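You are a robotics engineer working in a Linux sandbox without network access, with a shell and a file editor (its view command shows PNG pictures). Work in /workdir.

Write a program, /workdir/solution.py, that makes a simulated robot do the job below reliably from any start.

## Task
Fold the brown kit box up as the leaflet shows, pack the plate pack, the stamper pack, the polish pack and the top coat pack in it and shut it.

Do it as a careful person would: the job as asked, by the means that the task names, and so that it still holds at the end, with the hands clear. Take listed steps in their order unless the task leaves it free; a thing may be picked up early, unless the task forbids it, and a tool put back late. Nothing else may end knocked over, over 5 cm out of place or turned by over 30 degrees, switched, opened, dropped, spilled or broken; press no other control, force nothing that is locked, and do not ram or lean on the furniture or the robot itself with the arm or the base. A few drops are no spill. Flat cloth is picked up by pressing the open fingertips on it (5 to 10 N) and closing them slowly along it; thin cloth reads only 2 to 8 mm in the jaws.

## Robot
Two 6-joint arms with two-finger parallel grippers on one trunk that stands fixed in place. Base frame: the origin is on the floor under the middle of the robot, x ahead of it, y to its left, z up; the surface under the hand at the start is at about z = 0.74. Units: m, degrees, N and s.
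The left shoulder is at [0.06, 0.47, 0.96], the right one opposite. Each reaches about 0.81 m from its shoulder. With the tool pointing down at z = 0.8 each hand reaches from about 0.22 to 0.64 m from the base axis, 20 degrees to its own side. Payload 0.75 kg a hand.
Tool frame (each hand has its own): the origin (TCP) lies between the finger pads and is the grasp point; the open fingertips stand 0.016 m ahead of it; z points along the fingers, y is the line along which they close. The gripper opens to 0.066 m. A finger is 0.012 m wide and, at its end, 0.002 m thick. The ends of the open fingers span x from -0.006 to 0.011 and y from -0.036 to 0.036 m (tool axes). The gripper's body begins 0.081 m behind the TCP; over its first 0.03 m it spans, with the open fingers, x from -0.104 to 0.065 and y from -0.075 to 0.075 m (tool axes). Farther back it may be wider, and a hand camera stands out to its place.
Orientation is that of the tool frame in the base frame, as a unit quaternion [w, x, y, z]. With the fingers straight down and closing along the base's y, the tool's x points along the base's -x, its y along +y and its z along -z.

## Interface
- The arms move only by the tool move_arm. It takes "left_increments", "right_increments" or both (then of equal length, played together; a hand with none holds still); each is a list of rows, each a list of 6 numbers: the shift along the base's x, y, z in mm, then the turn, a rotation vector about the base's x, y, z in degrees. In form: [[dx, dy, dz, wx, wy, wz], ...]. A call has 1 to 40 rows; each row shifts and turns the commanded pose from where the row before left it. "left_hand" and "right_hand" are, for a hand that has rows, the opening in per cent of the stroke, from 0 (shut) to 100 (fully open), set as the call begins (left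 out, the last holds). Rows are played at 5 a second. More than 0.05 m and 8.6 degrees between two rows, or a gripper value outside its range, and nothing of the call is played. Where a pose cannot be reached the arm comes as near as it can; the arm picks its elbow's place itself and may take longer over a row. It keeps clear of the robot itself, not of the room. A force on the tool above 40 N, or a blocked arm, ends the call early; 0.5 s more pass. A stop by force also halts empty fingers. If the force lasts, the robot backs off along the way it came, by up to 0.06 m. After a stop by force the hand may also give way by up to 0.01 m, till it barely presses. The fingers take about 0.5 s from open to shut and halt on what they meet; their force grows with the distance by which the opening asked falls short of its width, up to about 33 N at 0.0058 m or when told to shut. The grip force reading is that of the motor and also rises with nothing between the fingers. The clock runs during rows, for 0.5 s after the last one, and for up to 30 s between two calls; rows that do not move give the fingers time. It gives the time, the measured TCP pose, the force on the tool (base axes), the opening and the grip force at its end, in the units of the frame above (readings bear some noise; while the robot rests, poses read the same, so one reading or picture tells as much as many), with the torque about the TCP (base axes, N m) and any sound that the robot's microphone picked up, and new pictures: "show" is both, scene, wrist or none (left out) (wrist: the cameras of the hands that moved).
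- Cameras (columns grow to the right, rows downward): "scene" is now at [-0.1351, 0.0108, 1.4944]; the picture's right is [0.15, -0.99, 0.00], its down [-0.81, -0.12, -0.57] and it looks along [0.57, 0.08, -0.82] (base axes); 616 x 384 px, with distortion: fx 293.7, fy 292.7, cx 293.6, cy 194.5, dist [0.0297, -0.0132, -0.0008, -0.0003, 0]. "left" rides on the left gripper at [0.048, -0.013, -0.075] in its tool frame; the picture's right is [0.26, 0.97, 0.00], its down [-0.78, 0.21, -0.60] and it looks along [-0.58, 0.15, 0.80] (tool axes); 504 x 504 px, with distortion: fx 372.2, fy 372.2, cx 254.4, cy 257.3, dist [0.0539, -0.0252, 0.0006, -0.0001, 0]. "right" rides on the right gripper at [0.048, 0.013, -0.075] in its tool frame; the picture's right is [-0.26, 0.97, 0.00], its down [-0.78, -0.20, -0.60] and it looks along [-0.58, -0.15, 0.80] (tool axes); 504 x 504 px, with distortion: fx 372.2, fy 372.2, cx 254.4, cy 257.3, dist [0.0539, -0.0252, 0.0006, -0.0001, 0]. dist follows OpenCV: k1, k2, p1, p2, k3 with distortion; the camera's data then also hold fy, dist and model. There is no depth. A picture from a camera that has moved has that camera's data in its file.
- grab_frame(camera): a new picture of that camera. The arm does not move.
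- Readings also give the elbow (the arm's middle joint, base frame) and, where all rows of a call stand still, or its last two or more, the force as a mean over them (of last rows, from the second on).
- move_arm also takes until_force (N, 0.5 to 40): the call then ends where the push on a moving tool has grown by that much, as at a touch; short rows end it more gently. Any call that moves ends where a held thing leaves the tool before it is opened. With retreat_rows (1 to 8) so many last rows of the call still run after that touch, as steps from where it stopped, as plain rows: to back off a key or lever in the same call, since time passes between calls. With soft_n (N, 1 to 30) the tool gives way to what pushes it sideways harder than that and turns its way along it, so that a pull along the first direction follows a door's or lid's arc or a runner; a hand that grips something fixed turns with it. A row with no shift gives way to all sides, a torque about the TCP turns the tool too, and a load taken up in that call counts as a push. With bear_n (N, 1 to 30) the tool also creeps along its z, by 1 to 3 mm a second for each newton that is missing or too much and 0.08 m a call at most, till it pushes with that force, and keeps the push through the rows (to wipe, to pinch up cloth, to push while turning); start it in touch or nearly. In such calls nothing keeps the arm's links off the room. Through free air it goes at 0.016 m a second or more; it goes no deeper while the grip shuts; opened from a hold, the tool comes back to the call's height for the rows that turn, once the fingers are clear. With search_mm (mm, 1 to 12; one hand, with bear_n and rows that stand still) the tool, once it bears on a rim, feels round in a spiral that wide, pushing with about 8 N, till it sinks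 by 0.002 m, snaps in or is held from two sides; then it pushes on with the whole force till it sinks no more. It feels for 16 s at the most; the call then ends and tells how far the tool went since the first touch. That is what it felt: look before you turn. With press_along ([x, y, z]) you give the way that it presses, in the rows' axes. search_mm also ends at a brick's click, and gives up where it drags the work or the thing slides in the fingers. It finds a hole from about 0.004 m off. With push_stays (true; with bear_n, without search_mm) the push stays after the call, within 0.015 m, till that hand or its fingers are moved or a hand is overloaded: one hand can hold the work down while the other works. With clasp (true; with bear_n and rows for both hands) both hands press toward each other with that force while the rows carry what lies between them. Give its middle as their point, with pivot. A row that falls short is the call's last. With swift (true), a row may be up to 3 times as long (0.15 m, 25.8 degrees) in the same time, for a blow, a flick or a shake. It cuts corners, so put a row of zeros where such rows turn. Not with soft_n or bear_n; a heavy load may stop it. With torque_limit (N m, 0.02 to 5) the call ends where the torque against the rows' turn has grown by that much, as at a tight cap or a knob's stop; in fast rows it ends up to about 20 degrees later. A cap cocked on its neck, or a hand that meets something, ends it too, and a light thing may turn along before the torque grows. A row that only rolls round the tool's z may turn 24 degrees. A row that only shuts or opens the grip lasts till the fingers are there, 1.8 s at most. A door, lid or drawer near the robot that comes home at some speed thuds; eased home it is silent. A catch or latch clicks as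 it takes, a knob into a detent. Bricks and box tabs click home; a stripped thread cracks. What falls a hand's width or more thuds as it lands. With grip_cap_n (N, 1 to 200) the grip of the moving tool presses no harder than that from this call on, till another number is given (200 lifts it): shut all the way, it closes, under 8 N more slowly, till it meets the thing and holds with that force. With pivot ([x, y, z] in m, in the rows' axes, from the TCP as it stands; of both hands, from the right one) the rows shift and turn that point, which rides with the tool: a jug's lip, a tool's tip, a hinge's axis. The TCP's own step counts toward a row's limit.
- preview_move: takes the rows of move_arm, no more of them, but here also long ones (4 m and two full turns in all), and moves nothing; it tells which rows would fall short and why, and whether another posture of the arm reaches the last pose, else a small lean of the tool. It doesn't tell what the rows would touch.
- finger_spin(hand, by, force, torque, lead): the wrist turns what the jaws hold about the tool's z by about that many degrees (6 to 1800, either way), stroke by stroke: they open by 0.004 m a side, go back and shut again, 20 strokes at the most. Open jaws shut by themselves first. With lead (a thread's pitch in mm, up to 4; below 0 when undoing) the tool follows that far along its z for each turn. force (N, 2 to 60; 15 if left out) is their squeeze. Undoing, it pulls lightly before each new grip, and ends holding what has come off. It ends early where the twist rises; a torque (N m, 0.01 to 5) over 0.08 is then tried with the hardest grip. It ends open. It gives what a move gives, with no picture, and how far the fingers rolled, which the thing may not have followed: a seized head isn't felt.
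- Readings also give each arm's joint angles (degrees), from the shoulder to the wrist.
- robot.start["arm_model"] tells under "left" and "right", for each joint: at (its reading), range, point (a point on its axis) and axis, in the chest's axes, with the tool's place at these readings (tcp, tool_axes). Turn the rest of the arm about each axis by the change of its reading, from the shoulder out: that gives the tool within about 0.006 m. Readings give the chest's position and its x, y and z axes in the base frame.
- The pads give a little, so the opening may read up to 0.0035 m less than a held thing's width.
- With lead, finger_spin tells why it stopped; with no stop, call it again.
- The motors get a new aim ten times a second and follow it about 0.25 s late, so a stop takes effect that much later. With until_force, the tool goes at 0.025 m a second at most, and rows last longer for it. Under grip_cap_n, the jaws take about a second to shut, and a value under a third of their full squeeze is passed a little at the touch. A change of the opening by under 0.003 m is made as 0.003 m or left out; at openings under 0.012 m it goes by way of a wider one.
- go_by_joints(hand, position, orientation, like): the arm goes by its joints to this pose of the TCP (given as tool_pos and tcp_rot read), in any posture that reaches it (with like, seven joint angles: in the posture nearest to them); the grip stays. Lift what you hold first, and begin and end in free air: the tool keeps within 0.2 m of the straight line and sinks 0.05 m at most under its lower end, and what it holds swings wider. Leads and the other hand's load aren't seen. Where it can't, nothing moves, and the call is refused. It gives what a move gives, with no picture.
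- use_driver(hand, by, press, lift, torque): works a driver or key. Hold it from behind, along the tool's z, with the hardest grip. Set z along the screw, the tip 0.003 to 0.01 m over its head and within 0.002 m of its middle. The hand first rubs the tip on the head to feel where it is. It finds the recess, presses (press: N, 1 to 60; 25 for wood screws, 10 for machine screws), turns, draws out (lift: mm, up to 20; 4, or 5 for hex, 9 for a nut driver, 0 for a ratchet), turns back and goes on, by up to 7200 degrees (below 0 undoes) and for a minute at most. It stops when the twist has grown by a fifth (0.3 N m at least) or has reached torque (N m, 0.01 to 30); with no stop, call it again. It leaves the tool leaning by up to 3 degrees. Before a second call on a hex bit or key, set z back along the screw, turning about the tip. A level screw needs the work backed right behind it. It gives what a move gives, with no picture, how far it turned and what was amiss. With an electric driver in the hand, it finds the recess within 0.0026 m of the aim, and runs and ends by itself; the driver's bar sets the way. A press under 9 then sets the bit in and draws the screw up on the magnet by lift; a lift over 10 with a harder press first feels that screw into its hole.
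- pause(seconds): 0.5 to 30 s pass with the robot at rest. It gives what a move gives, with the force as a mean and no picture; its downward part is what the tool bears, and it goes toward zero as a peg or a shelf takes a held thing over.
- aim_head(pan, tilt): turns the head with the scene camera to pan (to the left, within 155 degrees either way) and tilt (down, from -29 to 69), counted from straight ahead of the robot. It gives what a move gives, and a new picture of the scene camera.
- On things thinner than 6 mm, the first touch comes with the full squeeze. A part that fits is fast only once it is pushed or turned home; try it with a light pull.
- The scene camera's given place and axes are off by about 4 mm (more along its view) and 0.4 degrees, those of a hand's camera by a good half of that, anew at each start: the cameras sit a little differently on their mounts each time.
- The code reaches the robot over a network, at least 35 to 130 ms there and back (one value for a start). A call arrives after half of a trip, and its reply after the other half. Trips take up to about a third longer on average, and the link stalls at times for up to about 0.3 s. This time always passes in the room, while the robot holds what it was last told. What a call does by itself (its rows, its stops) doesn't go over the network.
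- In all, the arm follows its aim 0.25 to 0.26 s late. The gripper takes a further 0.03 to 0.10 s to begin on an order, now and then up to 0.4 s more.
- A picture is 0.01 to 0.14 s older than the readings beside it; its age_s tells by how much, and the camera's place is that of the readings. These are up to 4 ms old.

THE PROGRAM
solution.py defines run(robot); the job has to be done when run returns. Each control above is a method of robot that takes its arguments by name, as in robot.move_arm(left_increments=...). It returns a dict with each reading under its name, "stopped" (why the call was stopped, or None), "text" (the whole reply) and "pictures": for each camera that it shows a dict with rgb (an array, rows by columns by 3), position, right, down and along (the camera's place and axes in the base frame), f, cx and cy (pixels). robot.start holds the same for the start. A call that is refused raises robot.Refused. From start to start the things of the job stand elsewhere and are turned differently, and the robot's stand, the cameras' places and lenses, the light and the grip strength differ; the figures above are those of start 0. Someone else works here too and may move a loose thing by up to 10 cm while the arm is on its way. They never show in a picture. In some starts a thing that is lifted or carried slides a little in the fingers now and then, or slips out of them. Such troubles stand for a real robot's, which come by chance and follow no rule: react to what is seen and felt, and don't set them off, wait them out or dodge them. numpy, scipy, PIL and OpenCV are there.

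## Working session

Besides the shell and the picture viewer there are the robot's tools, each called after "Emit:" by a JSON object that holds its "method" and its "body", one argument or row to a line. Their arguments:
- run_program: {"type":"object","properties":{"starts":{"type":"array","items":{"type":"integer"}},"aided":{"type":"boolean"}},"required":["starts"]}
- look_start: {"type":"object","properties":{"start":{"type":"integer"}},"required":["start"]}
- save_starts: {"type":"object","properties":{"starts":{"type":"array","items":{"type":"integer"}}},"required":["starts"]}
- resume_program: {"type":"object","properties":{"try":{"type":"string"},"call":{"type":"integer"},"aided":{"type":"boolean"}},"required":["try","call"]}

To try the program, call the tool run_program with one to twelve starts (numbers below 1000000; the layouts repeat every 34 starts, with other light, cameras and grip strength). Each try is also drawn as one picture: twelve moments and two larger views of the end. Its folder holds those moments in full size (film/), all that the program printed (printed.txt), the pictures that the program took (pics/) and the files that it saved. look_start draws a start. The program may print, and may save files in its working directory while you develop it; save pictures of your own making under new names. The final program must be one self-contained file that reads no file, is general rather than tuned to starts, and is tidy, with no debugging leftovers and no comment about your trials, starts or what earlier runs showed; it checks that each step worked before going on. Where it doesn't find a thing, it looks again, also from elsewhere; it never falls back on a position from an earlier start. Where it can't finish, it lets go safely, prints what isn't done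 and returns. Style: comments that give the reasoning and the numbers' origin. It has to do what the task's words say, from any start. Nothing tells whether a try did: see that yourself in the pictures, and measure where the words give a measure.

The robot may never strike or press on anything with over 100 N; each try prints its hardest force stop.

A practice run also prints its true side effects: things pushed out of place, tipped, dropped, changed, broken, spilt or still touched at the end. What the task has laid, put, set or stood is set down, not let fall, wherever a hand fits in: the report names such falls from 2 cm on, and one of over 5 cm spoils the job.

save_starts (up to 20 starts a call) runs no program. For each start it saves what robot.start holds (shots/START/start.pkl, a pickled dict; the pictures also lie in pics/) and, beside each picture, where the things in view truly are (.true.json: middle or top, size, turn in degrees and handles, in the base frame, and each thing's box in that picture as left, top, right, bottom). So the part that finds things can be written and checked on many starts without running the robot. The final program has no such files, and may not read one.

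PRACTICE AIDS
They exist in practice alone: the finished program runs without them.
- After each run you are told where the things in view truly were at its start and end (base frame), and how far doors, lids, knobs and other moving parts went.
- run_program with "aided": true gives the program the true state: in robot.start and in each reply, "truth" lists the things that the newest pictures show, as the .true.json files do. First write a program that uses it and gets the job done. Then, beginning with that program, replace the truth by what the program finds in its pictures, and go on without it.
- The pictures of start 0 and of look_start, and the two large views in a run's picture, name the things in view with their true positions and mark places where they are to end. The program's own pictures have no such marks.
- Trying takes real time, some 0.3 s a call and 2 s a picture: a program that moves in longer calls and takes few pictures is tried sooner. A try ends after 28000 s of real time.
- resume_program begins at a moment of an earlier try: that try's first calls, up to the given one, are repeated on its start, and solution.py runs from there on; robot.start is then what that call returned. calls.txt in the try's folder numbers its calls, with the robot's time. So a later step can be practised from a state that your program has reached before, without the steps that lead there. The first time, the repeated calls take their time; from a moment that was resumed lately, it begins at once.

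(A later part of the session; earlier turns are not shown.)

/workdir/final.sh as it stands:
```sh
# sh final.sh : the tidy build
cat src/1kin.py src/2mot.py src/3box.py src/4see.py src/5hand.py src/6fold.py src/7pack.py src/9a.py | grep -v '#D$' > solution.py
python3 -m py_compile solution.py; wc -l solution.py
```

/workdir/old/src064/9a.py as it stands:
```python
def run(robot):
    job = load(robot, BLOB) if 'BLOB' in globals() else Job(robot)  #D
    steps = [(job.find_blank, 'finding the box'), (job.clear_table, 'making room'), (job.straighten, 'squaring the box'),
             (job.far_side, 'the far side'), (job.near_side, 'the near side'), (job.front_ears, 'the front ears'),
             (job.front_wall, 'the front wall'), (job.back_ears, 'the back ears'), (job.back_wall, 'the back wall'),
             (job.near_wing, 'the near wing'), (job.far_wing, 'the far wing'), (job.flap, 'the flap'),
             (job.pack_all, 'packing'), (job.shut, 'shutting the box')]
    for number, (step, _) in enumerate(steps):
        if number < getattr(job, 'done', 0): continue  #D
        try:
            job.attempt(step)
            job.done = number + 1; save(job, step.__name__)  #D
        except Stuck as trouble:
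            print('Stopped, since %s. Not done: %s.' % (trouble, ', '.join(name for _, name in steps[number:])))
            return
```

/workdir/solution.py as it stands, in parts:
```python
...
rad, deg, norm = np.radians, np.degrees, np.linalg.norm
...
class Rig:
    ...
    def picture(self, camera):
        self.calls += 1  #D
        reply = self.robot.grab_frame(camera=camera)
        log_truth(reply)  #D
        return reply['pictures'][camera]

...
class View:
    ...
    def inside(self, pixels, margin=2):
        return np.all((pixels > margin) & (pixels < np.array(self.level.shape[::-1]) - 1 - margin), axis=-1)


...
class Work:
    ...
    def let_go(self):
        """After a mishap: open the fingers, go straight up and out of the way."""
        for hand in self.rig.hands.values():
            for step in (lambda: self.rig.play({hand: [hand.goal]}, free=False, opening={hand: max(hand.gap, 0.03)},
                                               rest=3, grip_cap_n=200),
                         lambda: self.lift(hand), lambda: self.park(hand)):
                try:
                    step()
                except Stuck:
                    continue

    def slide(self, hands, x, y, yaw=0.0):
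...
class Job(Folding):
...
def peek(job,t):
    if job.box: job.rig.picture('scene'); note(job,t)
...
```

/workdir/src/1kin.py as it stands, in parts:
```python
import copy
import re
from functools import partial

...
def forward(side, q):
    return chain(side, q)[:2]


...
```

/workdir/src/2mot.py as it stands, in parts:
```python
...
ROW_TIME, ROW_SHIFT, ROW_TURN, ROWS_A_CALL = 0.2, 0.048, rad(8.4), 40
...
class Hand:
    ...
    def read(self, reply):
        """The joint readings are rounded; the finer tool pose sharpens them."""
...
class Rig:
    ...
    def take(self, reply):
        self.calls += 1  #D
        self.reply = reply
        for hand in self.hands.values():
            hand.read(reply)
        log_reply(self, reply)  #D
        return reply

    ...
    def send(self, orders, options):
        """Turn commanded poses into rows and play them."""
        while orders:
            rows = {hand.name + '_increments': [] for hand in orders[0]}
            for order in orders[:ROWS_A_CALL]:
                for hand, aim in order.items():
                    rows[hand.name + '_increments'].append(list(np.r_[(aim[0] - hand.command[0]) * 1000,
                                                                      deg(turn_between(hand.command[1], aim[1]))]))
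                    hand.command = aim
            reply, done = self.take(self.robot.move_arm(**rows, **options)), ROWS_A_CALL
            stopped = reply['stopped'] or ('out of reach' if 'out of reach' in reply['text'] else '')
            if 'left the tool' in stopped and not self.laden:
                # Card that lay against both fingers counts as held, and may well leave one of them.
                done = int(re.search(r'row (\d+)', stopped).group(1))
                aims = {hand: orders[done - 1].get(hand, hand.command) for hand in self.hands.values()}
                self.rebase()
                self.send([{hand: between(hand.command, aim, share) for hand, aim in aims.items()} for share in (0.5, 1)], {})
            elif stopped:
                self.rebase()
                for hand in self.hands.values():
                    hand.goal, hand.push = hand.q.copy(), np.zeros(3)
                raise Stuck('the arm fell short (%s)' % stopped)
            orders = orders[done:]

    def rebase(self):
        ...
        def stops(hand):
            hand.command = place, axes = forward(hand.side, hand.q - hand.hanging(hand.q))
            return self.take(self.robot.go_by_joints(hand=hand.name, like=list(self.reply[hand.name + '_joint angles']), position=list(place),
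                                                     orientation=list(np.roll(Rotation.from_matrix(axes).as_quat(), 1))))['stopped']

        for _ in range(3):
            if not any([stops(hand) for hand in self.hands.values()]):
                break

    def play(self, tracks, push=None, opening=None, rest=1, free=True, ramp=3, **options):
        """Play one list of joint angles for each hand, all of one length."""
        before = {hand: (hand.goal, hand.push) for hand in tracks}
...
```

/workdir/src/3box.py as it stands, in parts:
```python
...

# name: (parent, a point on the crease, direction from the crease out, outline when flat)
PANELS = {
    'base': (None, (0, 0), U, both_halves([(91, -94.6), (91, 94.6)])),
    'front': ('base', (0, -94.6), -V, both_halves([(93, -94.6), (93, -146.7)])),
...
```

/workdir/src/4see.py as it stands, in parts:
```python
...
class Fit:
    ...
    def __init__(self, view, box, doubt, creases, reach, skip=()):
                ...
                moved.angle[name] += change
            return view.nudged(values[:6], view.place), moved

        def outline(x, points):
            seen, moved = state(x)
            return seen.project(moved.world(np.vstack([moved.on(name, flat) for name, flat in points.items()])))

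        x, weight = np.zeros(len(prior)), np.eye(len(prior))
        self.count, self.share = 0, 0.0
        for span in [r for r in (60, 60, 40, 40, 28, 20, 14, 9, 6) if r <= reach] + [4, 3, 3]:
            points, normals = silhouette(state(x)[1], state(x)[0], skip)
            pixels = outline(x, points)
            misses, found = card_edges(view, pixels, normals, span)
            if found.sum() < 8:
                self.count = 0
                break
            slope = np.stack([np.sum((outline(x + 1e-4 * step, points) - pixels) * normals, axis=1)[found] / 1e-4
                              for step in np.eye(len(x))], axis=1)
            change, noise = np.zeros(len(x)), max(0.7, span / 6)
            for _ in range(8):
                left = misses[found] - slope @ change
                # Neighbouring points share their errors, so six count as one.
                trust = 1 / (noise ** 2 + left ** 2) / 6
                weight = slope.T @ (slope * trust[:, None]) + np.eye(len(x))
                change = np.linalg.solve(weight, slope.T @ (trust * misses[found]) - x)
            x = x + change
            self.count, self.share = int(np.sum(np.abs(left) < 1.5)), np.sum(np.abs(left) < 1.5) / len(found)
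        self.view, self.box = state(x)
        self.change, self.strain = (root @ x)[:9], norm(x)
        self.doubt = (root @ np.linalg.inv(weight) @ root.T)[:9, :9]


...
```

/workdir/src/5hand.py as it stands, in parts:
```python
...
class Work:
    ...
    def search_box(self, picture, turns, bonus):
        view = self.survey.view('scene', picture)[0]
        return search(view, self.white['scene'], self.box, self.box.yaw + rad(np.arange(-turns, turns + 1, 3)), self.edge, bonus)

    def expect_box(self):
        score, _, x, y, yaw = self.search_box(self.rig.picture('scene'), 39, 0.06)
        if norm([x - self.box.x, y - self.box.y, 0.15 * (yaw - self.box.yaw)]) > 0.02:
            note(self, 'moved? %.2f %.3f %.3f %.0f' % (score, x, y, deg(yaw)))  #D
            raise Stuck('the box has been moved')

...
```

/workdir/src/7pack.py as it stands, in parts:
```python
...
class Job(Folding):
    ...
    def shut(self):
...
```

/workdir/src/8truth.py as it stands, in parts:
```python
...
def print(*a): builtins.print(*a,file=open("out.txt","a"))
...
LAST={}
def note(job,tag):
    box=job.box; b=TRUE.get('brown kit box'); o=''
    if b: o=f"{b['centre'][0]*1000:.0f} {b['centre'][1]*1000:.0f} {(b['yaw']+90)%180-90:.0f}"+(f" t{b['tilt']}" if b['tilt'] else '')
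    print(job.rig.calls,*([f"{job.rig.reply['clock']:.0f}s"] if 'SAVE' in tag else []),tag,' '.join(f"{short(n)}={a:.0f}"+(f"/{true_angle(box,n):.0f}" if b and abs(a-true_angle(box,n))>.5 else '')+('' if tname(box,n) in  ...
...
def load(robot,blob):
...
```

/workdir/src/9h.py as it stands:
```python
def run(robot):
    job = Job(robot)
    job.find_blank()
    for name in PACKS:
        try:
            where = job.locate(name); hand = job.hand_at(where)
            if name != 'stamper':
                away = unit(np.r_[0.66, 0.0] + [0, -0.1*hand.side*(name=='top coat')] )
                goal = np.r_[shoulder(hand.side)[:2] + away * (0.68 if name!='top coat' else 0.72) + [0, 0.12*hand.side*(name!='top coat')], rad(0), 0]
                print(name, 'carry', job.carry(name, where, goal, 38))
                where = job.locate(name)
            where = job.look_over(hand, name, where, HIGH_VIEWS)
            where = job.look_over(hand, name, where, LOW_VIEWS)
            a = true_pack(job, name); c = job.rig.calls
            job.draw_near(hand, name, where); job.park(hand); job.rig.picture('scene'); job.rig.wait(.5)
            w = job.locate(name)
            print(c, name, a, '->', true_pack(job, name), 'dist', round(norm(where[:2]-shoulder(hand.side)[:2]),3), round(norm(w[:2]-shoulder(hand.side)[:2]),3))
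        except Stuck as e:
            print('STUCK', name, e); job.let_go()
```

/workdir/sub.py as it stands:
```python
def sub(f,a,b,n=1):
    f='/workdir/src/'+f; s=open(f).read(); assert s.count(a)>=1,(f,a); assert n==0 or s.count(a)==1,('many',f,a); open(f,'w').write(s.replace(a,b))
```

```bash
cd /workdir; cat src/7pack.py src/9a.py; cat src/8truth.py
```

```text
# ---------------------------------------------------------------- packing and shutting
GRIP = 9        # N on a pack, which is a light carton
ASIDE = 0.54    # m to the side, past the reach of the flat blank and of the fingers at its ends
# Each pack's place in the box: mm ahead of its middle, mm to the robot's left, and its turn.
# This leaves room for the fingers between the packs, and for wings and flap along the walls.
BERTHS = {'plate': (0, -34, 0), 'stamper': (-46, 39, 90), 'polish': (46, 43, 90), 'top coat': (0, 43, 90)}
# The fingertips' mm over a pack and back from it, for a look from the hand's camera.
HIGH_VIEWS, LOW_VIEWS = ((110, 70), (140, 15), (120, 120)), ((65, 25), (75, 5), (70, 50))


class Job(Folding):
    def spot_pack(self, name, hand=None):
        """The pack's x, y, yaw and lift if a camera has the whole of it in view, else None."""
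        camera = hand.name if hand else 'scene'
        LAST['at'] = self.rig.calls + 1  #D
        return find_pack(self.survey.view(camera, self.rig.picture(camera))[0], self.white[camera], name)

    def locate(self, name):
        """Look for a pack from the head, then with a hand's camera where its colour shows, and at last all over the table."""
        where = self.spot_pack(name)
        if where is None:
            view = self.survey.view('scene', self.rig.picture('scene'))[0]
            pixels = pack_pixels(view, self.white['scene'], name)
            if len(pixels):
                glimpse = np.r_[patch_place(view, pixels)[0], 0, 0]
                where = self.look_over(self.hand_at(glimpse), name, glimpse, HIGH_VIEWS)
                self.park(self.hand_at(glimpse))
        for hand in (self.F, self.L):
            if where is None:
                for x, y in ((0.36, 0.1), (0.3, 0.28), (0.5, 0.28), (0.5, 0.5), (0.3, 0.5)):
                    self.rig.swing({hand: (np.array([x, y * hand.side, 0.96]), turn(V * rad(20)) @ DOWN)}, rest=2)
                    where = self.spot_pack(name, hand)
                    if where is not None:
                        break
                self.park(hand)
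        if where is None:
            raise Stuck('the %s pack is not in sight' % name)
        return where

    def over(self, hand, where, height, back=0):
        """The fingertips so many mm over a pack's place and back toward the camera's side, closing across the pack."""
        place, lengthwise = np.r_[where[:2], TABLE + where[3] + height / 1000], turn(Z * where[2]) @ U
        away = (place - shoulder(hand.side)) * [1, 1, 0]
        lengthwise *= -np.sign(lengthwise @ away)
        place = place + lengthwise * back / 1000
        # Pointing straight down, the tool reaches 0.57 m from the shoulder; beyond that it has to lean.
        lean = np.arcsin(np.clip((norm((place - shoulder(hand.side))[:2]) - 0.565) / 0.216, 0, 0.7))
        return place, frame(leaning(unit(away), deg(lean)), lengthwise)

    def hand_at(self, where):
        return self.rig.hands['left' if where[1] > 0 else 'right']

    def look_over(self, hand, name, where, views):
        """A pack's place from the first of some views by a hand's camera in which the fingers hide none of it."""
        self.use(hand)
        for height, back in views:
            self.approach(hand, within_reach(hand, *self.over(hand, where, height, back)), STROKE, height=height)
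            seen = self.spot_pack(name, hand)
            if seen is not None:
                return seen
        return None

    def draw_near(self, hand, name, where):
        """Slide a pack toward the shoulder under the shut fingertips, till the hand can point straight down at it."""
        origin, height = shoulder(hand.side)[:2], PACKS[name][0][2]
        away = where[:2] - origin
        start, *way = (np.r_[origin + unit(away) * far, np.arctan2(away[1], away[0]), where[3]]
                       for far in np.linspace(min(norm(away), 0.725), 0.53, 6))
        self.approach(hand, self.over(hand, start, height + 25), 0, height=80)
        if self.feel_down(hand, self.over(hand, start, height), np.arange(-9, 13, 3)):
            height = 1000 * (hand.pose(hand.goal)[0][2] - TABLE - where[3])
            self.rig.move({hand: [self.over(hand, place, height) for place in way]}, speed=0.05, free=False, push={hand: -5 * Z})

    def pick(self, hand, name, where):
        """Shut the fingers on a pack and give its place; None if it is no longer there, or they meet something."""
        rig, (_, width, height) = self.rig, PACKS[name][0]
        seen = self.look_over(hand, name, where, HIGH_VIEWS)
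        # A last look from close by, in case somebody has moved it meanwhile.
        where = None if seen is None else self.look_over(hand, name, seen, LOW_VIEWS)
        if where is None or norm(where[:2] - seen[:2]) > 0.015:
            return None
        where[2] = seen[2]
        # Far out the hand has to lean. Across the pack, that may bring one finger to the table before the other is 5 mm down its side.
        _, across, along = self.over(hand, where, 0)[1][2]
        if abs(across) * (width + 12) > height - 8 or along > -np.cos(rad(30)):
            note(self, 'drawing near')  #D
            self.draw_near(hand, name, where)
            return None
        # By the folded box, its walls and the other packs leave the fingers less room, and may be met higher up.
        spare, descent = (11, 62 - height) if self.box.angle['front'] and abs(where[1]) < ASIDE - 0.1 else (24, 8)
        rig.settle(hand, self.over(hand, where, height + descent), opening={hand: min(STROKE, (width + spare) / 1000)})
        if self.feel_down(hand, self.over(hand, where, height), np.arange(14, -descent, -4)[::-1]):
            # Well below the pack's top, what the fingers meet is the table that it lies on.
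            note(self, 'blocked %.1f' % (self.tip(hand)[2] - 1000 * where[3] - height))  #D
            if self.tip(hand)[2] > 1000 * where[3] + height - 6:
                return None
            place, axes = hand.pose(hand.goal)
            rig.move({hand: [(np.r_[place[:2], hand.pose()[0][2] + 0.002], axes)]}, speed=0.03, free=False)
        rig.play({hand: [hand.goal]}, free=False, opening={hand: 0}, rest=7, grip_cap_n=GRIP)
        return where

    def carry(self, name, where, goal, clearance):
        """Move a pack, its underside so many mm over the table; whether it stayed in the fingers till it was down."""
        rig, (_, width, height) = self.rig, PACKS[name][0]
        hand = self.hand_at(where)

        def holds():
            if abs(hand.gap * 1000 - width) > 4: print('    gap', name, round(hand.gap * 1000, 1))  #D
            return abs(hand.gap * 1000 - width) < 7

        def bring(place):
            rig.settle(hand, self.over(hand, place, height - 14 + clearance), speed=0.12, spin=50)
            if place is goal:
                self.expect_box()
            if holds():
                # It may have slid down in the fingers, so the last 9 mm are felt for.
                rig.move({hand: [self.over(hand, place, height)]}, speed=0.08)
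                self.feel_down(hand, self.over(hand, place, height - 14), np.arange(-9, 7, 3))
            return holds()

        where, arrived = self.pick(hand, name, where), False
        if where is not None:
            try:
                rig.laden = True
                if holds():
                    self.lift(hand, height=height - 14 + clearance)
                    arrived = bring(goal)
            except Stuck as trouble:
                print('    carry:', str(trouble)[:80], self.rig.calls)  #D
                if holds():
                    bring(where)
                    raise
            finally:
                rig.laden = False
                rig.play({hand: [hand.goal]}, free=False, opening={hand: min(STROKE, hand.gap + 0.009)}, rest=2, grip_cap_n=200)
        self.park(hand)
        return arrived

    def clear_table(self):
        """Set the packs aside by the table's ends, since the box needs the room, and some lie on it."""
        for _ in range(12):
            places = {name: self.locate(name) for name in PACKS}
            inmost = {name: np.abs(pack_corners(name, *where)[:, 1]).min() for name, where in places.items()}
            name = min(inmost, key=inmost.get)
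            if inmost[name] > ASIDE - 0.06:
                self.find_box()
                return
            where = places.pop(name)
            spots = [np.array([x, np.sign(where[1]) * ASIDE, 0, 0]) for x in np.arange(max(0.33, self.edge + 0.09), 0.6, 0.02)]
            self.carry(name, where, max(spots, key=lambda spot: min(
                0.14, *(norm((spot - other)[:2]) for other in places.values()))), 38)
        raise Stuck('the %s pack could not be set aside' % name)

    def lies_well(self, name, where):
        """Whether a pack is clear of the plate pack, of the wings at 87 mm and of the flap, whose edge swings in to about 80."""
        u, v, _ = self.box.local(pack_corners(name, *where)).T
        if where[3] or np.abs(u).max() > 85 or not -80 < v.min() < v.max() < 94:
            return False
        plate = self.box.local(pack_corners('plate', *self.locate('plate')))[:, 1]
        return name == 'plate' or v.min() > plate.max() or v.max() < plate.min()

    def pack(self, name):
        """Put a pack in its place. One that slips from the fingers is taken up again and set down, wherever it has fallen."""
        box, (u, y, yaw), set_down = self.box, BERTHS[name], True
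        for _ in range(6):
            self.find_box()
            where = self.locate(name)
            if _: peek(self, 'packed %s %s %s' % (name, true_pack(self, name), box.local(np.r_[where[:2], 0])[:2]))  #D
            if set_down and self.lies_well(name, where):
                return
            # All lie 4 mm toward the back wall, since the front wall is the thicker and takes the flap.
            set_down = self.carry(name, where, np.r_[box.world((u, y * box.mirror + 4, 0))[:2], box.yaw + rad(yaw), 0], 72)
        raise Stuck('the %s pack would not go in' % name)

    def centre_tray(self):
        """The tray goes to the middle, where both hands reach into it pointing down."""
        self.hold_floor((max(0.36, self.edge + 0.085), 0.0))
        self.park(self.F, self.L)

    def pack_all(self):
        """The second round only looks whether each pack still lies there."""
        for name in 2 * list(PACKS):
            self.pack(name)

    def crease_lid(self):
        """Bent by its flap, the lid stays up far enough for the fingers to get under it."""
        L, box, rig = self.L, self.box, self.rig
        place, axes = self.on_flap(0, box.angle['lid'], 70)
        self.approach(L, (place - 0.04 * axes[:, 2], axes), 0.04)
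        rig.move({L: [(place, axes)]}, speed=0.05, free=False)
        if not self.pinch(L):
            raise Stuck('the flap is not between the fingers')
        # A push toward the crease keeps the back wall on the table.
        for lids in ((10, 20), (30, 40, 48)):
            rig.move({L: [self.on_flap(0, lid, 70 - 0.15 * lid) for lid in lids]}, speed=0.1, free=False,
                     push={L: box.axes @ fold(V, lids[1]) @ -V})
        peek(self, 'creased')  #D
        rig.wait(CREEP_TIME)
        rig.move({L: [self.on_flap(0, lid, 68) for lid in (38, 28, 17)]}, speed=0.1, free=False)
        self.release(L, 0.04)
        rig.move({L: [(L.pose(L.goal)[0] + 0.05 * Z, L.pose(L.goal)[1])]}, speed=0.1, free=False)

    def raise_lid(self):
        """Shut fingers get under the lid's end, and push the back wall upright."""
        L, box, rig = self.L, self.box, self.rig
        behind = self.edge_poses((0, 96), -V, U, 0, -U)
        # Leaning far back, the hand is 15 mm clear of the flap as that swings over.
        self.hold_wall(33)
        self.moving = carried_by('back')  #D
        self.look_from_end(L)
        for tries_left in (2, 1, 0):
            self.approach(L, behind(-280, 150, 20), 0, height=150)
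            if self.measure('lid', np.arange(0, 50, 4)) > 9:
                break
            if not tries_left:
                raise Stuck('the lid does not stay up')
            self.crease_lid()
        rig.move({L: [behind(-262, 20, 48)]}, speed=0.1)
        # Until the back wall stands, a lid bent by over 45 degrees would run its wings into the ears.
        # So the fingers slide down it as they push, which leaves its crease the shorter lever.
        rig.move({L: [self.on_lid(*step) for step in ((0, 6, 168, 50), (0, 18, 168, 60), (8, 24, 166, 68), (20, 28, 160, 68),
                                                      (32, 32, 145, 68), (45, 32, 105, 68), (58, 32, 60, 68), (72, 32, 30, 68))]},
                 speed=0.06, free=False)
        box.angle['lid'] = 38.0
        if self.measure('back', np.arange(0, 95, 5)) < 45:
            raise Stuck('the lid did not come up')
        rig.move({L: [self.on_lid(86, 32, 24, 68)]}, speed=0.04, free=False)

    def take_corner(self):
        """One finger goes behind the back wall and the other holds the lid about two thirds down."""
        L, rig = self.L, self.rig
        behind = self.edge_poses((0, 96), -V, U, 0, -U)
        self.use(L, STROKE, V, behind(0, 0, 66)[1])
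        if not self.pins:
            self.approach(L, behind(-40, 70, 66), STROKE)
        # The finger goes down well clear of the wall, on which it would stick.
        rig.move({L: [behind(-11, 46, 67), behind(-11, 36, 64), behind(-10, 29, 54), behind(-9, 25, 45)]},
                 speed=0.04, free=False, opening={L: STROKE})
        rig.move({L: [behind(-2, 25, 45)]}, speed=0.02, free=False, push={L: -Z})
        peek(self, 'corner %s' % self.tip(L))  #D

    def tuck_flap(self):
        """One finger takes the lid down by its end, the other bends the flap in past the front wall."""
        F, L, box, rig = self.F, self.L, self.box, self.rig
        at = self.edge_poses((0, 0), V, U, 0, -U)

        def go(v, z, lean, gap, force=0.0, down=0.0):
            """By the upper fingertip's place; gives how far that stays above it. The pushes make up for the arms' give."""
            middle = np.array([v, z]) - gap / 2 * np.array([np.cos(rad(lean)), np.sin(rad(lean))])
            rig.move({F: [at(*middle, lean)], L: [L.pose(L.goal)]}, speed=0.04, free=False, opening={F: (gap - 2) / 1000},
                     push={F: box.axes @ V * force - down * Z, L: box.axes @ V * -0.7 * force - Z})
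            if z in (113, 100, 79, 66, 53): peek(self, 'at %d %d %s' % (v, z, self.tip(F)[1:] - middle))  #D
            return self.tip(F)[2] - middle[1]

        if self.pins.pop(F.name, None):
            rig.move({F: [(box.world(point), F.pose(F.goal)[1]) for point in ((0, -100, 66), (0, -150, 80))]}, speed=0.06, free=False)
        self.use(F)
        self.approach(F, at(-56, 178, 12), STROKE, height=178)
        go(-22, 152, 12, 66)
        go(-34, 133, 12, 66)
        go(-46, 113, 12, 66)
        go(-52, 112, 19, 42, 0.3)
        go(-42, 100, 28, 40, 1.5)
        go(-45, 79, 30, 40, 1.5, 1)
        # The lower finger stays on the flap till its edge is deep inside. On the wall top, it would stop the lid 22 mm higher.
        if go(-48, 66, 12, 39, 1.0, 2.5) > 12:
            raise Stuck('the flap does not go in')
        go(-47, 62, 5, 66, down=2.5)
        go(-45, 53, 5, 66, down=2.5)
        rig.wait(CREEP_TIME)
        rig.move({F: [at(-78, 70, 5)], L: [(L.pose(L.goal)[0] + box.axes @ V * 0.015 + 0.01 * Z, L.pose(L.goal)[1])]},
                 speed=0.04, free=False)
        self.park(F, L)

    def shut(self):
        box = self.box
        # Left alone, the lid lies open, has fallen forward against its crease's spring, or is shut.
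        self.shapes = [{'back': back, 'lid': lid} for back, lid in ((0, 2), (0, 18), (14, 25), (86, 50), (86, 65), (89, 90))]
        self.find_box()
        if box.angle['lid'] < 75:
            if box.angle['back'] < 60:
                self.raise_lid()
            self.take_corner()
            self.tuck_flap()
            self.rig.wait(10)
            self.find_box()
        if box.angle['lid'] < 75:
            raise Stuck('the lid sprang open again')

    def attempt(self, step):
        """After a mishap the hands go clear, the box is looked for anew and the step begins again."""
        for tries_left in (3, 2, 1, 0):
            try:
                if tries_left < 3 and self.box:
                    self.find_box(turns=39)
                return step()
            except Stuck as trouble:
                print('STUCK', trouble); peek(self, 'stuck'); self.rig.picture('left'); self.rig.picture('right')  #D
                self.let_go()
                if not tries_left:
                    raise


def run(robot):
    job = load(robot, BLOB) if robot.start['clock'] > 1 else Job(robot)  #D
    steps = [(job.find_blank, 'finding the box'), (job.clear_table, 'making room'), (job.straighten, 'squaring the box'),
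             (job.far_side, 'the far side'), (job.near_side, 'the near side'), (job.front_ears, 'the front ears'),
             (job.front_wall, 'the front wall'), (job.back_ears, 'the back ears'), (job.back_wall, 'the back wall'),
             (job.near_wing, 'the near wing'), (job.far_wing, 'the far wing'), (job.flap, 'the flap'),
             (job.centre_tray, 'setting the box ready'), (job.pack_all, 'packing'), (job.shut, 'shutting the box')]
    for number, (step, _) in enumerate(steps):
        if number < getattr(job, 'done', 0): continue  #D
        try:
            job.attempt(step)
            job.done = number + 1; save(job, step.__name__)  #D
        except Stuck as trouble:
            print('Stopped, since %s. Not done: %s.' % (trouble, ', '.join(name for _, name in steps[number:])))
            return

import pickle, builtins, time
np.set_printoptions(precision=1,suppress=True,linewidth=200)
def print(*a): builtins.print(*a,file=open("out.txt","a"))
TRUE={}
def log_reply(rig,r):
    pickle.dump([(n,h.q,h.order,h.goal,h.heading,h.push,r[n+'_contact_force'],r[n+'_wrist_torque'],h.hanging(h.q)-h.sag) for n,h in rig.hands.items()],open('joints.pkl','ab'))
    builtins.print(rig.calls,round(r['clock'],1),*[f"{n[0]} {(h.pose()[0]*1000).round(1)} g{((h.pose(h.goal)[0]-h.pose()[0])*1000).round(1)} p{h.push.round(1)} f{felt(h).round(1)} F{r[n+'_contact_force']} gap{h.gap*1000:.1f} {r[n+'_finger_force']}" for n,h in rig.hands.items()],file=open('trace.txt','a'))
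    for l in r['text'].split('\n'):
        if l and not l.startswith(('clock','left_','right_','chest','head pan','stops so far','left joints allow','right joints allow')): print('   ',rig.calls,l[:160])
    log_truth(r)
def log_truth(r):
    if r.get('truth'): TRUE.update({t['name'].replace('brown kit box ',''):t for t in r['truth']}); TRUE['seen']={t['name'].replace('brown kit box ','') for t in r['truth']}
def tname(box,n):
    a,b=('right','left') if box.mirror>0 else ('left','right')
    return {'front':'front wall','top':'wall top','inner':'inner wall','back':'back wall','flap':'lid flap'}.get(n,n.replace('far',a).replace('near',b).replace('wing','lid wing'))
def true_angle(box,n): return TRUE.get(tname(box,n),{}).get('now',0)
def short(n): return ''.join(w[0] for w in n.split()) if ' ' in n else n
def log_fit(s,camera,fit):
    LAST['count']=fit.count
    if fit.count<30 or fit.strain>4.5: print('   ',s.rig.calls,'fit',camera,fit.count,round(fit.share,2),'strain',round(fit.strain,1))
LAST={}
def note(job,tag):
    box=job.box; b=TRUE.get('brown kit box'); o=''
    if b: o=f"{b['centre'][0]*1000:.0f} {b['centre'][1]*1000:.0f} {(b['yaw']+90)%180-90:.0f}"+(f" t{b['tilt']}" if b['tilt'] else '')
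    print(job.rig.calls,*([f"{job.rig.reply['clock']:.0f}s"] if 'SAVE' in tag else []),tag,' '.join(f"{short(n)}={a:.0f}"+(f"/{true_angle(box,n):.0f}" if b and abs(a-true_angle(box,n))>.5 else '')+('' if tname(box,n) in TRUE.get('seen',()) or not b else '?') for n,a in box.angle.items() if max(abs(a-LAST.get(n,(0,0))[0]),abs(true_angle(box,n)-LAST.get(n,(0,0))[1]))>(.7 if n=='front' else 1.5) and not LAST.update({n:(a,true_angle(box,n))})),*([] if LAST.get('o')==(o:=f'| {box.x*1000:.0f} {box.y*1000:.0f} {deg(box.yaw):.0f} / '+o) else [o])); LAST['o']=o
def save(job,tag):
    job.rig.picture('scene'); job.rig.wait(.5); note(job,'SAVE '+tag); r=job.rig.robot; rep=job.rig.reply; job.rig.robot=job.rig.reply=None
    def plain(o):
        if isinstance(o,Hand): return ('H',o.name)
        return o
    d=dict(job={k:v for k,v in job.__dict__.items() if k not in('rig','box','survey','F','L')},box=job.box.__dict__,calls=job.rig.calls,hands={n:h.__dict__ for n,h in job.rig.hands.items()},survey={k:v for k,v in job.survey.__dict__.items() if k not in('rig','box')},true=TRUE)
    pickle.dump(d,open(tag+'.pkl','wb')); job.rig.robot,job.rig.reply=r,rep
def load(robot,blob):
    import base64,zlib
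    d=pickle.loads(zlib.decompress(base64.b64decode(blob))); job=Job.__new__(Job); job.shapes=[{}]; job.__dict__.update(d['job']); TRUE.update(d['true'])
    job.rig=Rig(robot); job.rig.reply=robot.start; job.rig.calls=d['calls']; job.box=Box(0,0,0,1); job.box.__dict__.update(d['box'])
    for n,h in d['hands'].items(): job.rig.hands[n].__dict__.update(h)
    job.survey=Survey(job.rig,job.box); job.survey.__dict__.update(d['survey'])
    job.F,job.L=(job.rig.hands[n] for n in (('left','right') if job.box.mirror<0 else ('right','left')))
    return job

PRY=[]
def note_pry(job,hand,at,inward,end=False):
    t=(hand.pose()[0]-at(0,0,8)[0])*1000@job.box.axes
    PRY.append(f'{t@inward:.1f},{t[2]:.1f}')
    if end: builtins.print(job.rig.calls,'pry',' '.join(PRY[:-1] or PRY),file=open('pry.txt','a')); PRY.clear()
def tag(t): pass

def felt(h):
    J=jacobian(h.side,h.q+h.offset,h.spot)[3:,3:5].T
    return np.linalg.lstsq(J,(STIFFNESS*(h.order+h.hanging(h.q)-h.q))[3:5],rcond=None)[0]
def peek(job,t):
    if job.box: job.rig.picture('scene'); note(job,t)
def true_pack(job,name):
    t=TRUE.get(name+' pack'); b=TRUE.get('brown kit box')
    if not t: return ''
    return f"{(np.array(t['centre'])-b['centre'])*1000} yaw {t['yaw']:.0f} t{t['tilt']}"
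def log_pack(name,far,s,mis,r,rmis):
    t=TRUE.get(name+' pack'); r=np.r_[0,r,0,0,0]; s=np.r_[0,s]
    builtins.print(LAST['at'],name,'far %.2f mis %.1f'%(far,mis),(s[1:3]*1000).round(),'| lift %.0f'%(r[4]*1000),deg(r[5:7]).round(),'mis %.1f'%rmis,(r[1:3]*1000).round(),*(['|',(np.array(t['centre'])*1000).round(),'t',t['tilt']] if t else []),file=open('packs.txt','a'))
def note_pack(job,camera,name,found):
    t=TRUE.get(name+' pack')
    if found is None: print('   ',job.rig.calls,camera,name,'none')
    elif found[1]>(2.8 if camera=='scene' else 1): print('   ',job.rig.calls,camera,name,found[0][:2]*1000,round(deg(found[0][2])),'mis %.1f'%found[1],*([np.r_[(found[0][:2]-t['centre'][:2])*1000,(deg(found[0][2])-t['yaw']+90)%180-90]] if t else []))
def dump(job,name,view):
    v=copy.copy(view); v.rgb=v.rgb.astype(np.uint8); v.level=v.warmth=None
    pickle.dump((name,v.__dict__,job.box.__dict__,{n:true_angle(job.box,n) for n in job.box.angle},job.white),open('dump.pkl','ab'))
```

```bash
cd /workdir; cp -r src src_083; python3 -c "import pyflakes" ; python3 -c "import pylint"; python3 -c "import pycodestyle"; cat sub.py
```

```text
def sub(f,a,b,n=1):
    f='/workdir/src/'+f; s=open(f).read(); assert s.count(a)>=1,(f,a); assert n==0 or s.count(a)==1,('many',f,a); open(f,'w').write(s.replace(a,b))Traceback (most recent call last):
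  File "<string>", line 1, in <module>
    import pyflakes
ModuleNotFoundError: No module named 'pyflakes'
Traceback (most recent call last):
  File "<string>", line 1, in <module>
    import pylint
ModuleNotFoundError: No module named 'pylint'
Traceback (most recent call last):
  File "<string>", line 1, in <module>
    import pycodestyle
ModuleNotFoundError: No module named 'pycodestyle'
```

```bash
cd /workdir; cat > /tmp/ed.py <<'EOF'
import sys; sys.path.insert(0,'/workdir')
from sub import sub
sub('1kin.py','import copy\nimport re\n','''"""Fold the kit box as its leaflet shows, put the four packs in it and shut it.

The arms are soft and read some degrees off, so the program keeps its own model of each
arm and of the box, and corrects both by laying the box's outline on the pictures and by
touch. Small forces are ordered through the joints' stiffness, since they drown in the
readings' friction.

The packs are first set aside to make room. One hand then holds the box while the other
folds sides, front ears, front wall, wall top, inner wall, back ears, back wall, wings and
flap, in the leaflet's order. The packs go in, and the lid is shut with wings and flap inside.
Each step is checked by a picture or by the fingers, and is begun again if it has failed.
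"""
import copy
import re
''')
sub('2mot.py','''            reply, done = self.take(self.robot.move_arm(**rows, **options)), ROWS_A_CALL
            stopped = reply['stopped'] or ('out of reach' if 'out of reach' in reply['text'] else '')
''','''            done = ROWS_A_CALL
            try:
                reply = self.take(self.robot.move_arm(**rows, **options))
                stopped = reply['stopped'] or ('out of reach' if 'out of reach' in reply['text'] else '')
            except self.robot.Refused as refusal:
                stopped = 'refused: %s' % refusal
''')
sub('2mot.py','''            return self.take(self.robot.go_by_joints(hand=hand.name, like=list(self.reply[hand.name + '_joint angles']), position=list(place),
                                                     orientation=list(np.roll(Rotation.from_matrix(axes).as_quat(), 1))))['stopped']
''','''            try:
                return self.take(self.robot.go_by_joints(
                    hand=hand.name, position=list(place), orientation=list(np.roll(Rotation.from_matrix(axes).as_quat(), 1)),
                    like=list(self.reply[hand.name + '_joint angles'])))['stopped']
            except self.robot.Refused:
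                # A stop leaves the command close to the reading.
                hand.command = forward(hand.side, hand.q)
                return None
''')
sub('3box.py','''# name: (parent, a point on the crease, direction from the crease out, outline when flat)
''','''# name: (parent, a point on the crease, direction from the crease out, outline when flat)
# The outlines are measured in rectified pictures of the flat blank.
''')
sub('7pack.py','''            except Stuck as trouble:
                print('    carry:', str(trouble)[:80], self.rig.calls)  #D
''','''            except Stuck:
                print('    carry:', str(sys.exc_info()[1])[:80], self.rig.calls)  #D
''')
sub('7pack.py','''            except Stuck as trouble:
                print('STUCK', trouble); peek''','''            except Stuck:
                print('STUCK', sys.exc_info()[1]); peek''')
sub('8truth.py','import pickle, builtins, time','import pickle, builtins, time, sys')
EOF
python3 /tmp/ed.py; sh final.sh
cat > /tmp/lint.py <<'EOF'
import ast,builtins,re,sys
src=open('/workdir/solution.py').read(); t=ast.parse(src)
# module-level names and their uses
defs={}
for n in t.body:
    if isinstance(n,(ast.FunctionDef,ast.ClassDef)): defs[n.name]=n.lineno
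    elif isinstance(n,(ast.Import,ast.ImportFrom)):
        for a in n.names: defs[a.asname or a.name]=n.lineno
    else:
        for m in ast.walk(n):
            if isinstance(m,ast.Name) and isinstance(m.ctx,ast.Store): defs[m.id]=n.lineno
loads={m.id for m in ast.walk(t) if isinstance(m,ast.Name) and isinstance(m.ctx,ast.Load)}
print('unused globals',[k for k in defs if k not in loads])
attrs_l={m.attr for m in ast.walk(t) if isinstance(m,ast.Attribute) and isinstance(m.ctx,ast.Load)}
attrs_s={m.attr for m in ast.walk(t) if isinstance(m,ast.Attribute) and isinstance(m.ctx,ast.Store)}
meths={f.name for c in t.body if isinstance(c,ast.ClassDef) for f in c.body if isinstance(f,ast.FunctionDef)}
print('attrs never read',attrs_s-attrs_l,'methods never used',meths-attrs_l)
def funcs(n):
    for c in ast.iter_child_nodes(n):
        if isinstance(c,ast.FunctionDef): yield c
        elif isinstance(c,ast.ClassDef): yield from funcs(c)
for f in funcs(t):
    st={m.id for m in ast.walk(f) if isinstance(m,ast.Name) and isinstance(m.ctx,ast.Store)}
    st|={a.arg for m in ast.walk(f) if isinstance(m,ast.arguments) for a in m.args+m.kwonlyargs+[x for x in (m.vararg,m.kwarg) if x]}
    st|={m.name for m in ast.walk(f) if isinstance(m,(ast.FunctionDef,ast.ExceptHandler)) and m is not f and m.name}
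    ld={m.id for m in ast.walk(f) if isinstance(m,ast.Name) and isinstance(m.ctx,ast.Load)}
    un=[s for s in st-ld if s not in('_','self')]; miss=[s for s in ld-st if s not in defs and not hasattr(builtins,s)]
    if un or miss: print(f.name,f.lineno,'unused',un,'undefined',miss)
print('long lines',[(i+1,len(l)) for i,l in enumerate(src.split('\n')) if len(l)>135])
print(re.findall(r'.*(?:note|peek|LAST|log_|builtins|moving|open\(|print|truth|#D).*',src))
EOF
python3 /tmp/lint.py
```

```text
1785 solution.py
unused globals ['Job', 'run']
attrs never read {'share'} methods never used {'__init__'}
expect_box 1045 unused ['score'] undefined []
run 1774 unused ['robot'] undefined ['job']
long lines []
['    """Lays the model\'s outline on a picture by moving the camera, the box and its creases.', '# The packs: length, width and height in mm, and the hue of their print in degrees.', '    # Glare pales the print, so the limit follows the strongest colour nearby.', '        moving = carried_by(name)', '        keep = np.isinf(meets(self.box, view.place, rays, [other for other in PANELS if other not in moving]))', '            scores.append(seen[keep] @ np.isfinite(meets(self.box, view.place, rays[keep], moving)))', '            # A stretched arm trails by some mm in free air too, but it keeps moving.', "            print('Stopped, since %s. Not done: %s.' % (trouble, ', '.join(name for _, name in steps[number:])))"]
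```

```bash
cd /workdir; cat > /tmp/ed.py <<'EOF'
import sys; sys.path.insert(0,'/workdir')
from sub import sub
sub('9a.py',"""    job = load(robot, BLOB) if robot.start['clock'] > 1 else Job(robot)  #D
""","""    job = Job(robot)
    if robot.start['clock'] > 1: job = load(robot, BLOB)  #D
""")
sub('4see.py',"        self.count, self.share = 0, 0.0\n","")
sub('4see.py',"            self.count, self.share = int(np.sum(np.abs(left) < 1.5)), np.sum(np.abs(left) < 1.5) / len(found)\n","            self.count = int(np.sum(np.abs(left) < 1.5))\n")
sub('8truth.py',"round(fit.share,2),","")
sub('5hand.py',"        score, _, x, y, yaw = self.search_box(self.rig.picture('scene'), 39, 0.06)","        *_, x, y, yaw = self.search_box(self.rig.picture('scene'), 39, 0.06)")
sub('5hand.py',"note(self, 'moved? %.2f %.3f %.3f %.0f' % (score, x, y, deg(yaw)))","note(self, 'moved? %.3f %.3f %.0f' % (x, y, deg(yaw)))")
EOF
python3 /tmp/ed.py; sh final.sh; python3 /tmp/lint.py | head -5; awk 'length>125' solution.py | wc -l; tail -40 solution.py; cp /tmp/lint.py lint.py
```

```text
1785 solution.py
unused globals ['run']
attrs never read set() methods never used {'__init__'}
long lines []
['    """Lays the model\'s outline on a picture by moving the camera, the box and its creases.', '# The packs: length, width and height in mm, and the hue of their print in degrees.', '    # Glare pales the print, so the limit follows the strongest colour nearby.', '        moving = carried_by(name)', '        keep = np.isinf(meets(self.box, view.place, rays, [other for other in PANELS if other not in moving]))', '            scores.append(seen[keep] @ np.isfinite(meets(self.box, view.place, rays[keep], moving)))', '            # A stretched arm trails by some mm in free air too, but it keeps moving.', "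            print('Stopped, since %s. Not done: %s.' % (trouble, ', '.join(name for _, name in steps[number:])))"]
24
        box = self.box
        # Left alone, the lid lies open, has fallen forward against its crease's spring, or is shut.
        self.shapes = [{'back': back, 'lid': lid} for back, lid in ((0, 2), (0, 18), (14, 25), (86, 50), (86, 65), (89, 90))]
        self.find_box()
        if box.angle['lid'] < 75:
            if box.angle['back'] < 60:
                self.raise_lid()
            self.take_corner()
            self.tuck_flap()
            self.rig.wait(10)
            self.find_box()
        if box.angle['lid'] < 75:
            raise Stuck('the lid sprang open again')

    def attempt(self, step):
        """After a mishap the hands go clear, the box is looked for anew and the step begins again."""
        for tries_left in (3, 2, 1, 0):
            try:
                if tries_left < 3 and self.box:
                    self.find_box(turns=39)
                return step()
            except Stuck:
                self.let_go()
                if not tries_left:
                    raise


def run(robot):
    job = Job(robot)
    steps = [(job.find_blank, 'finding the box'), (job.clear_table, 'making room'), (job.straighten, 'squaring the box'),
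             (job.far_side, 'the far side'), (job.near_side, 'the near side'), (job.front_ears, 'the front ears'),
             (job.front_wall, 'the front wall'), (job.back_ears, 'the back ears'), (job.back_wall, 'the back wall'),
             (job.near_wing, 'the near wing'), (job.far_wing, 'the far wing'), (job.flap, 'the flap'),
             (job.centre_tray, 'setting the box ready'), (job.pack_all, 'packing'), (job.shut, 'shutting the box')]
    for number, (step, _) in enumerate(steps):
        try:
            job.attempt(step)
        except Stuck as trouble:
            print('Stopped, since %s. Not done: %s.' % (trouble, ', '.join(name for _, name in steps[number:])))
            return
```

```bash
cd /workdir; cat > /tmp/ed.py <<'EOF'
import sys; sys.path.insert(0,'/workdir')
from sub import sub
sub('7pack.py',"""            except Stuck:
                print('STUCK', sys.exc_info()[1]); peek(self, 'stuck'); self.rig.picture('left'); self.rig.picture('right')  #D
                self.let_go()
                if not tries_left:
                    raise
""","""            except Stuck as trouble:
                print('STUCK', trouble); peek(self, 'stuck'); self.rig.picture('left'); self.rig.picture('right')  #D
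                self.let_go()
                if not tries_left:
                    raise
                print('Trying again, since %s.' % trouble)
""")
sub('9a.py',"""            return
""","""            return
    print('The box is folded, packed and shut.')
""")
EOF
python3 /tmp/ed.py; sh final.sh; python3 lint.py | head -3; tail -22 solution.py; cp solution.py old/final_084.py
```

```text
1787 solution.py
unused globals ['run']
attrs never read set() methods never used {'__init__'}
long lines []
                return step()
            except Stuck as trouble:
                self.let_go()
                if not tries_left:
                    raise
                print('Trying again, since %s.' % trouble)


def run(robot):
    job = Job(robot)
    steps = [(job.find_blank, 'finding the box'), (job.clear_table, 'making room'), (job.straighten, 'squaring the box'),
             (job.far_side, 'the far side'), (job.near_side, 'the near side'), (job.front_ears, 'the front ears'),
             (job.front_wall, 'the front wall'), (job.back_ears, 'the back ears'), (job.back_wall, 'the back wall'),
             (job.near_wing, 'the near wing'), (job.far_wing, 'the far wing'), (job.flap, 'the flap'),
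             (job.centre_tray, 'setting the box ready'), (job.pack_all, 'packing'), (job.shut, 'shutting the box')]
    for number, (step, _) in enumerate(steps):
        try:
            job.attempt(step)
        except Stuck as trouble:
            print('Stopped, since %s. Not done: %s.' % (trouble, ', '.join(name for _, name in steps[number:])))
            return
    print('The box is folded, packed and shut.')
```

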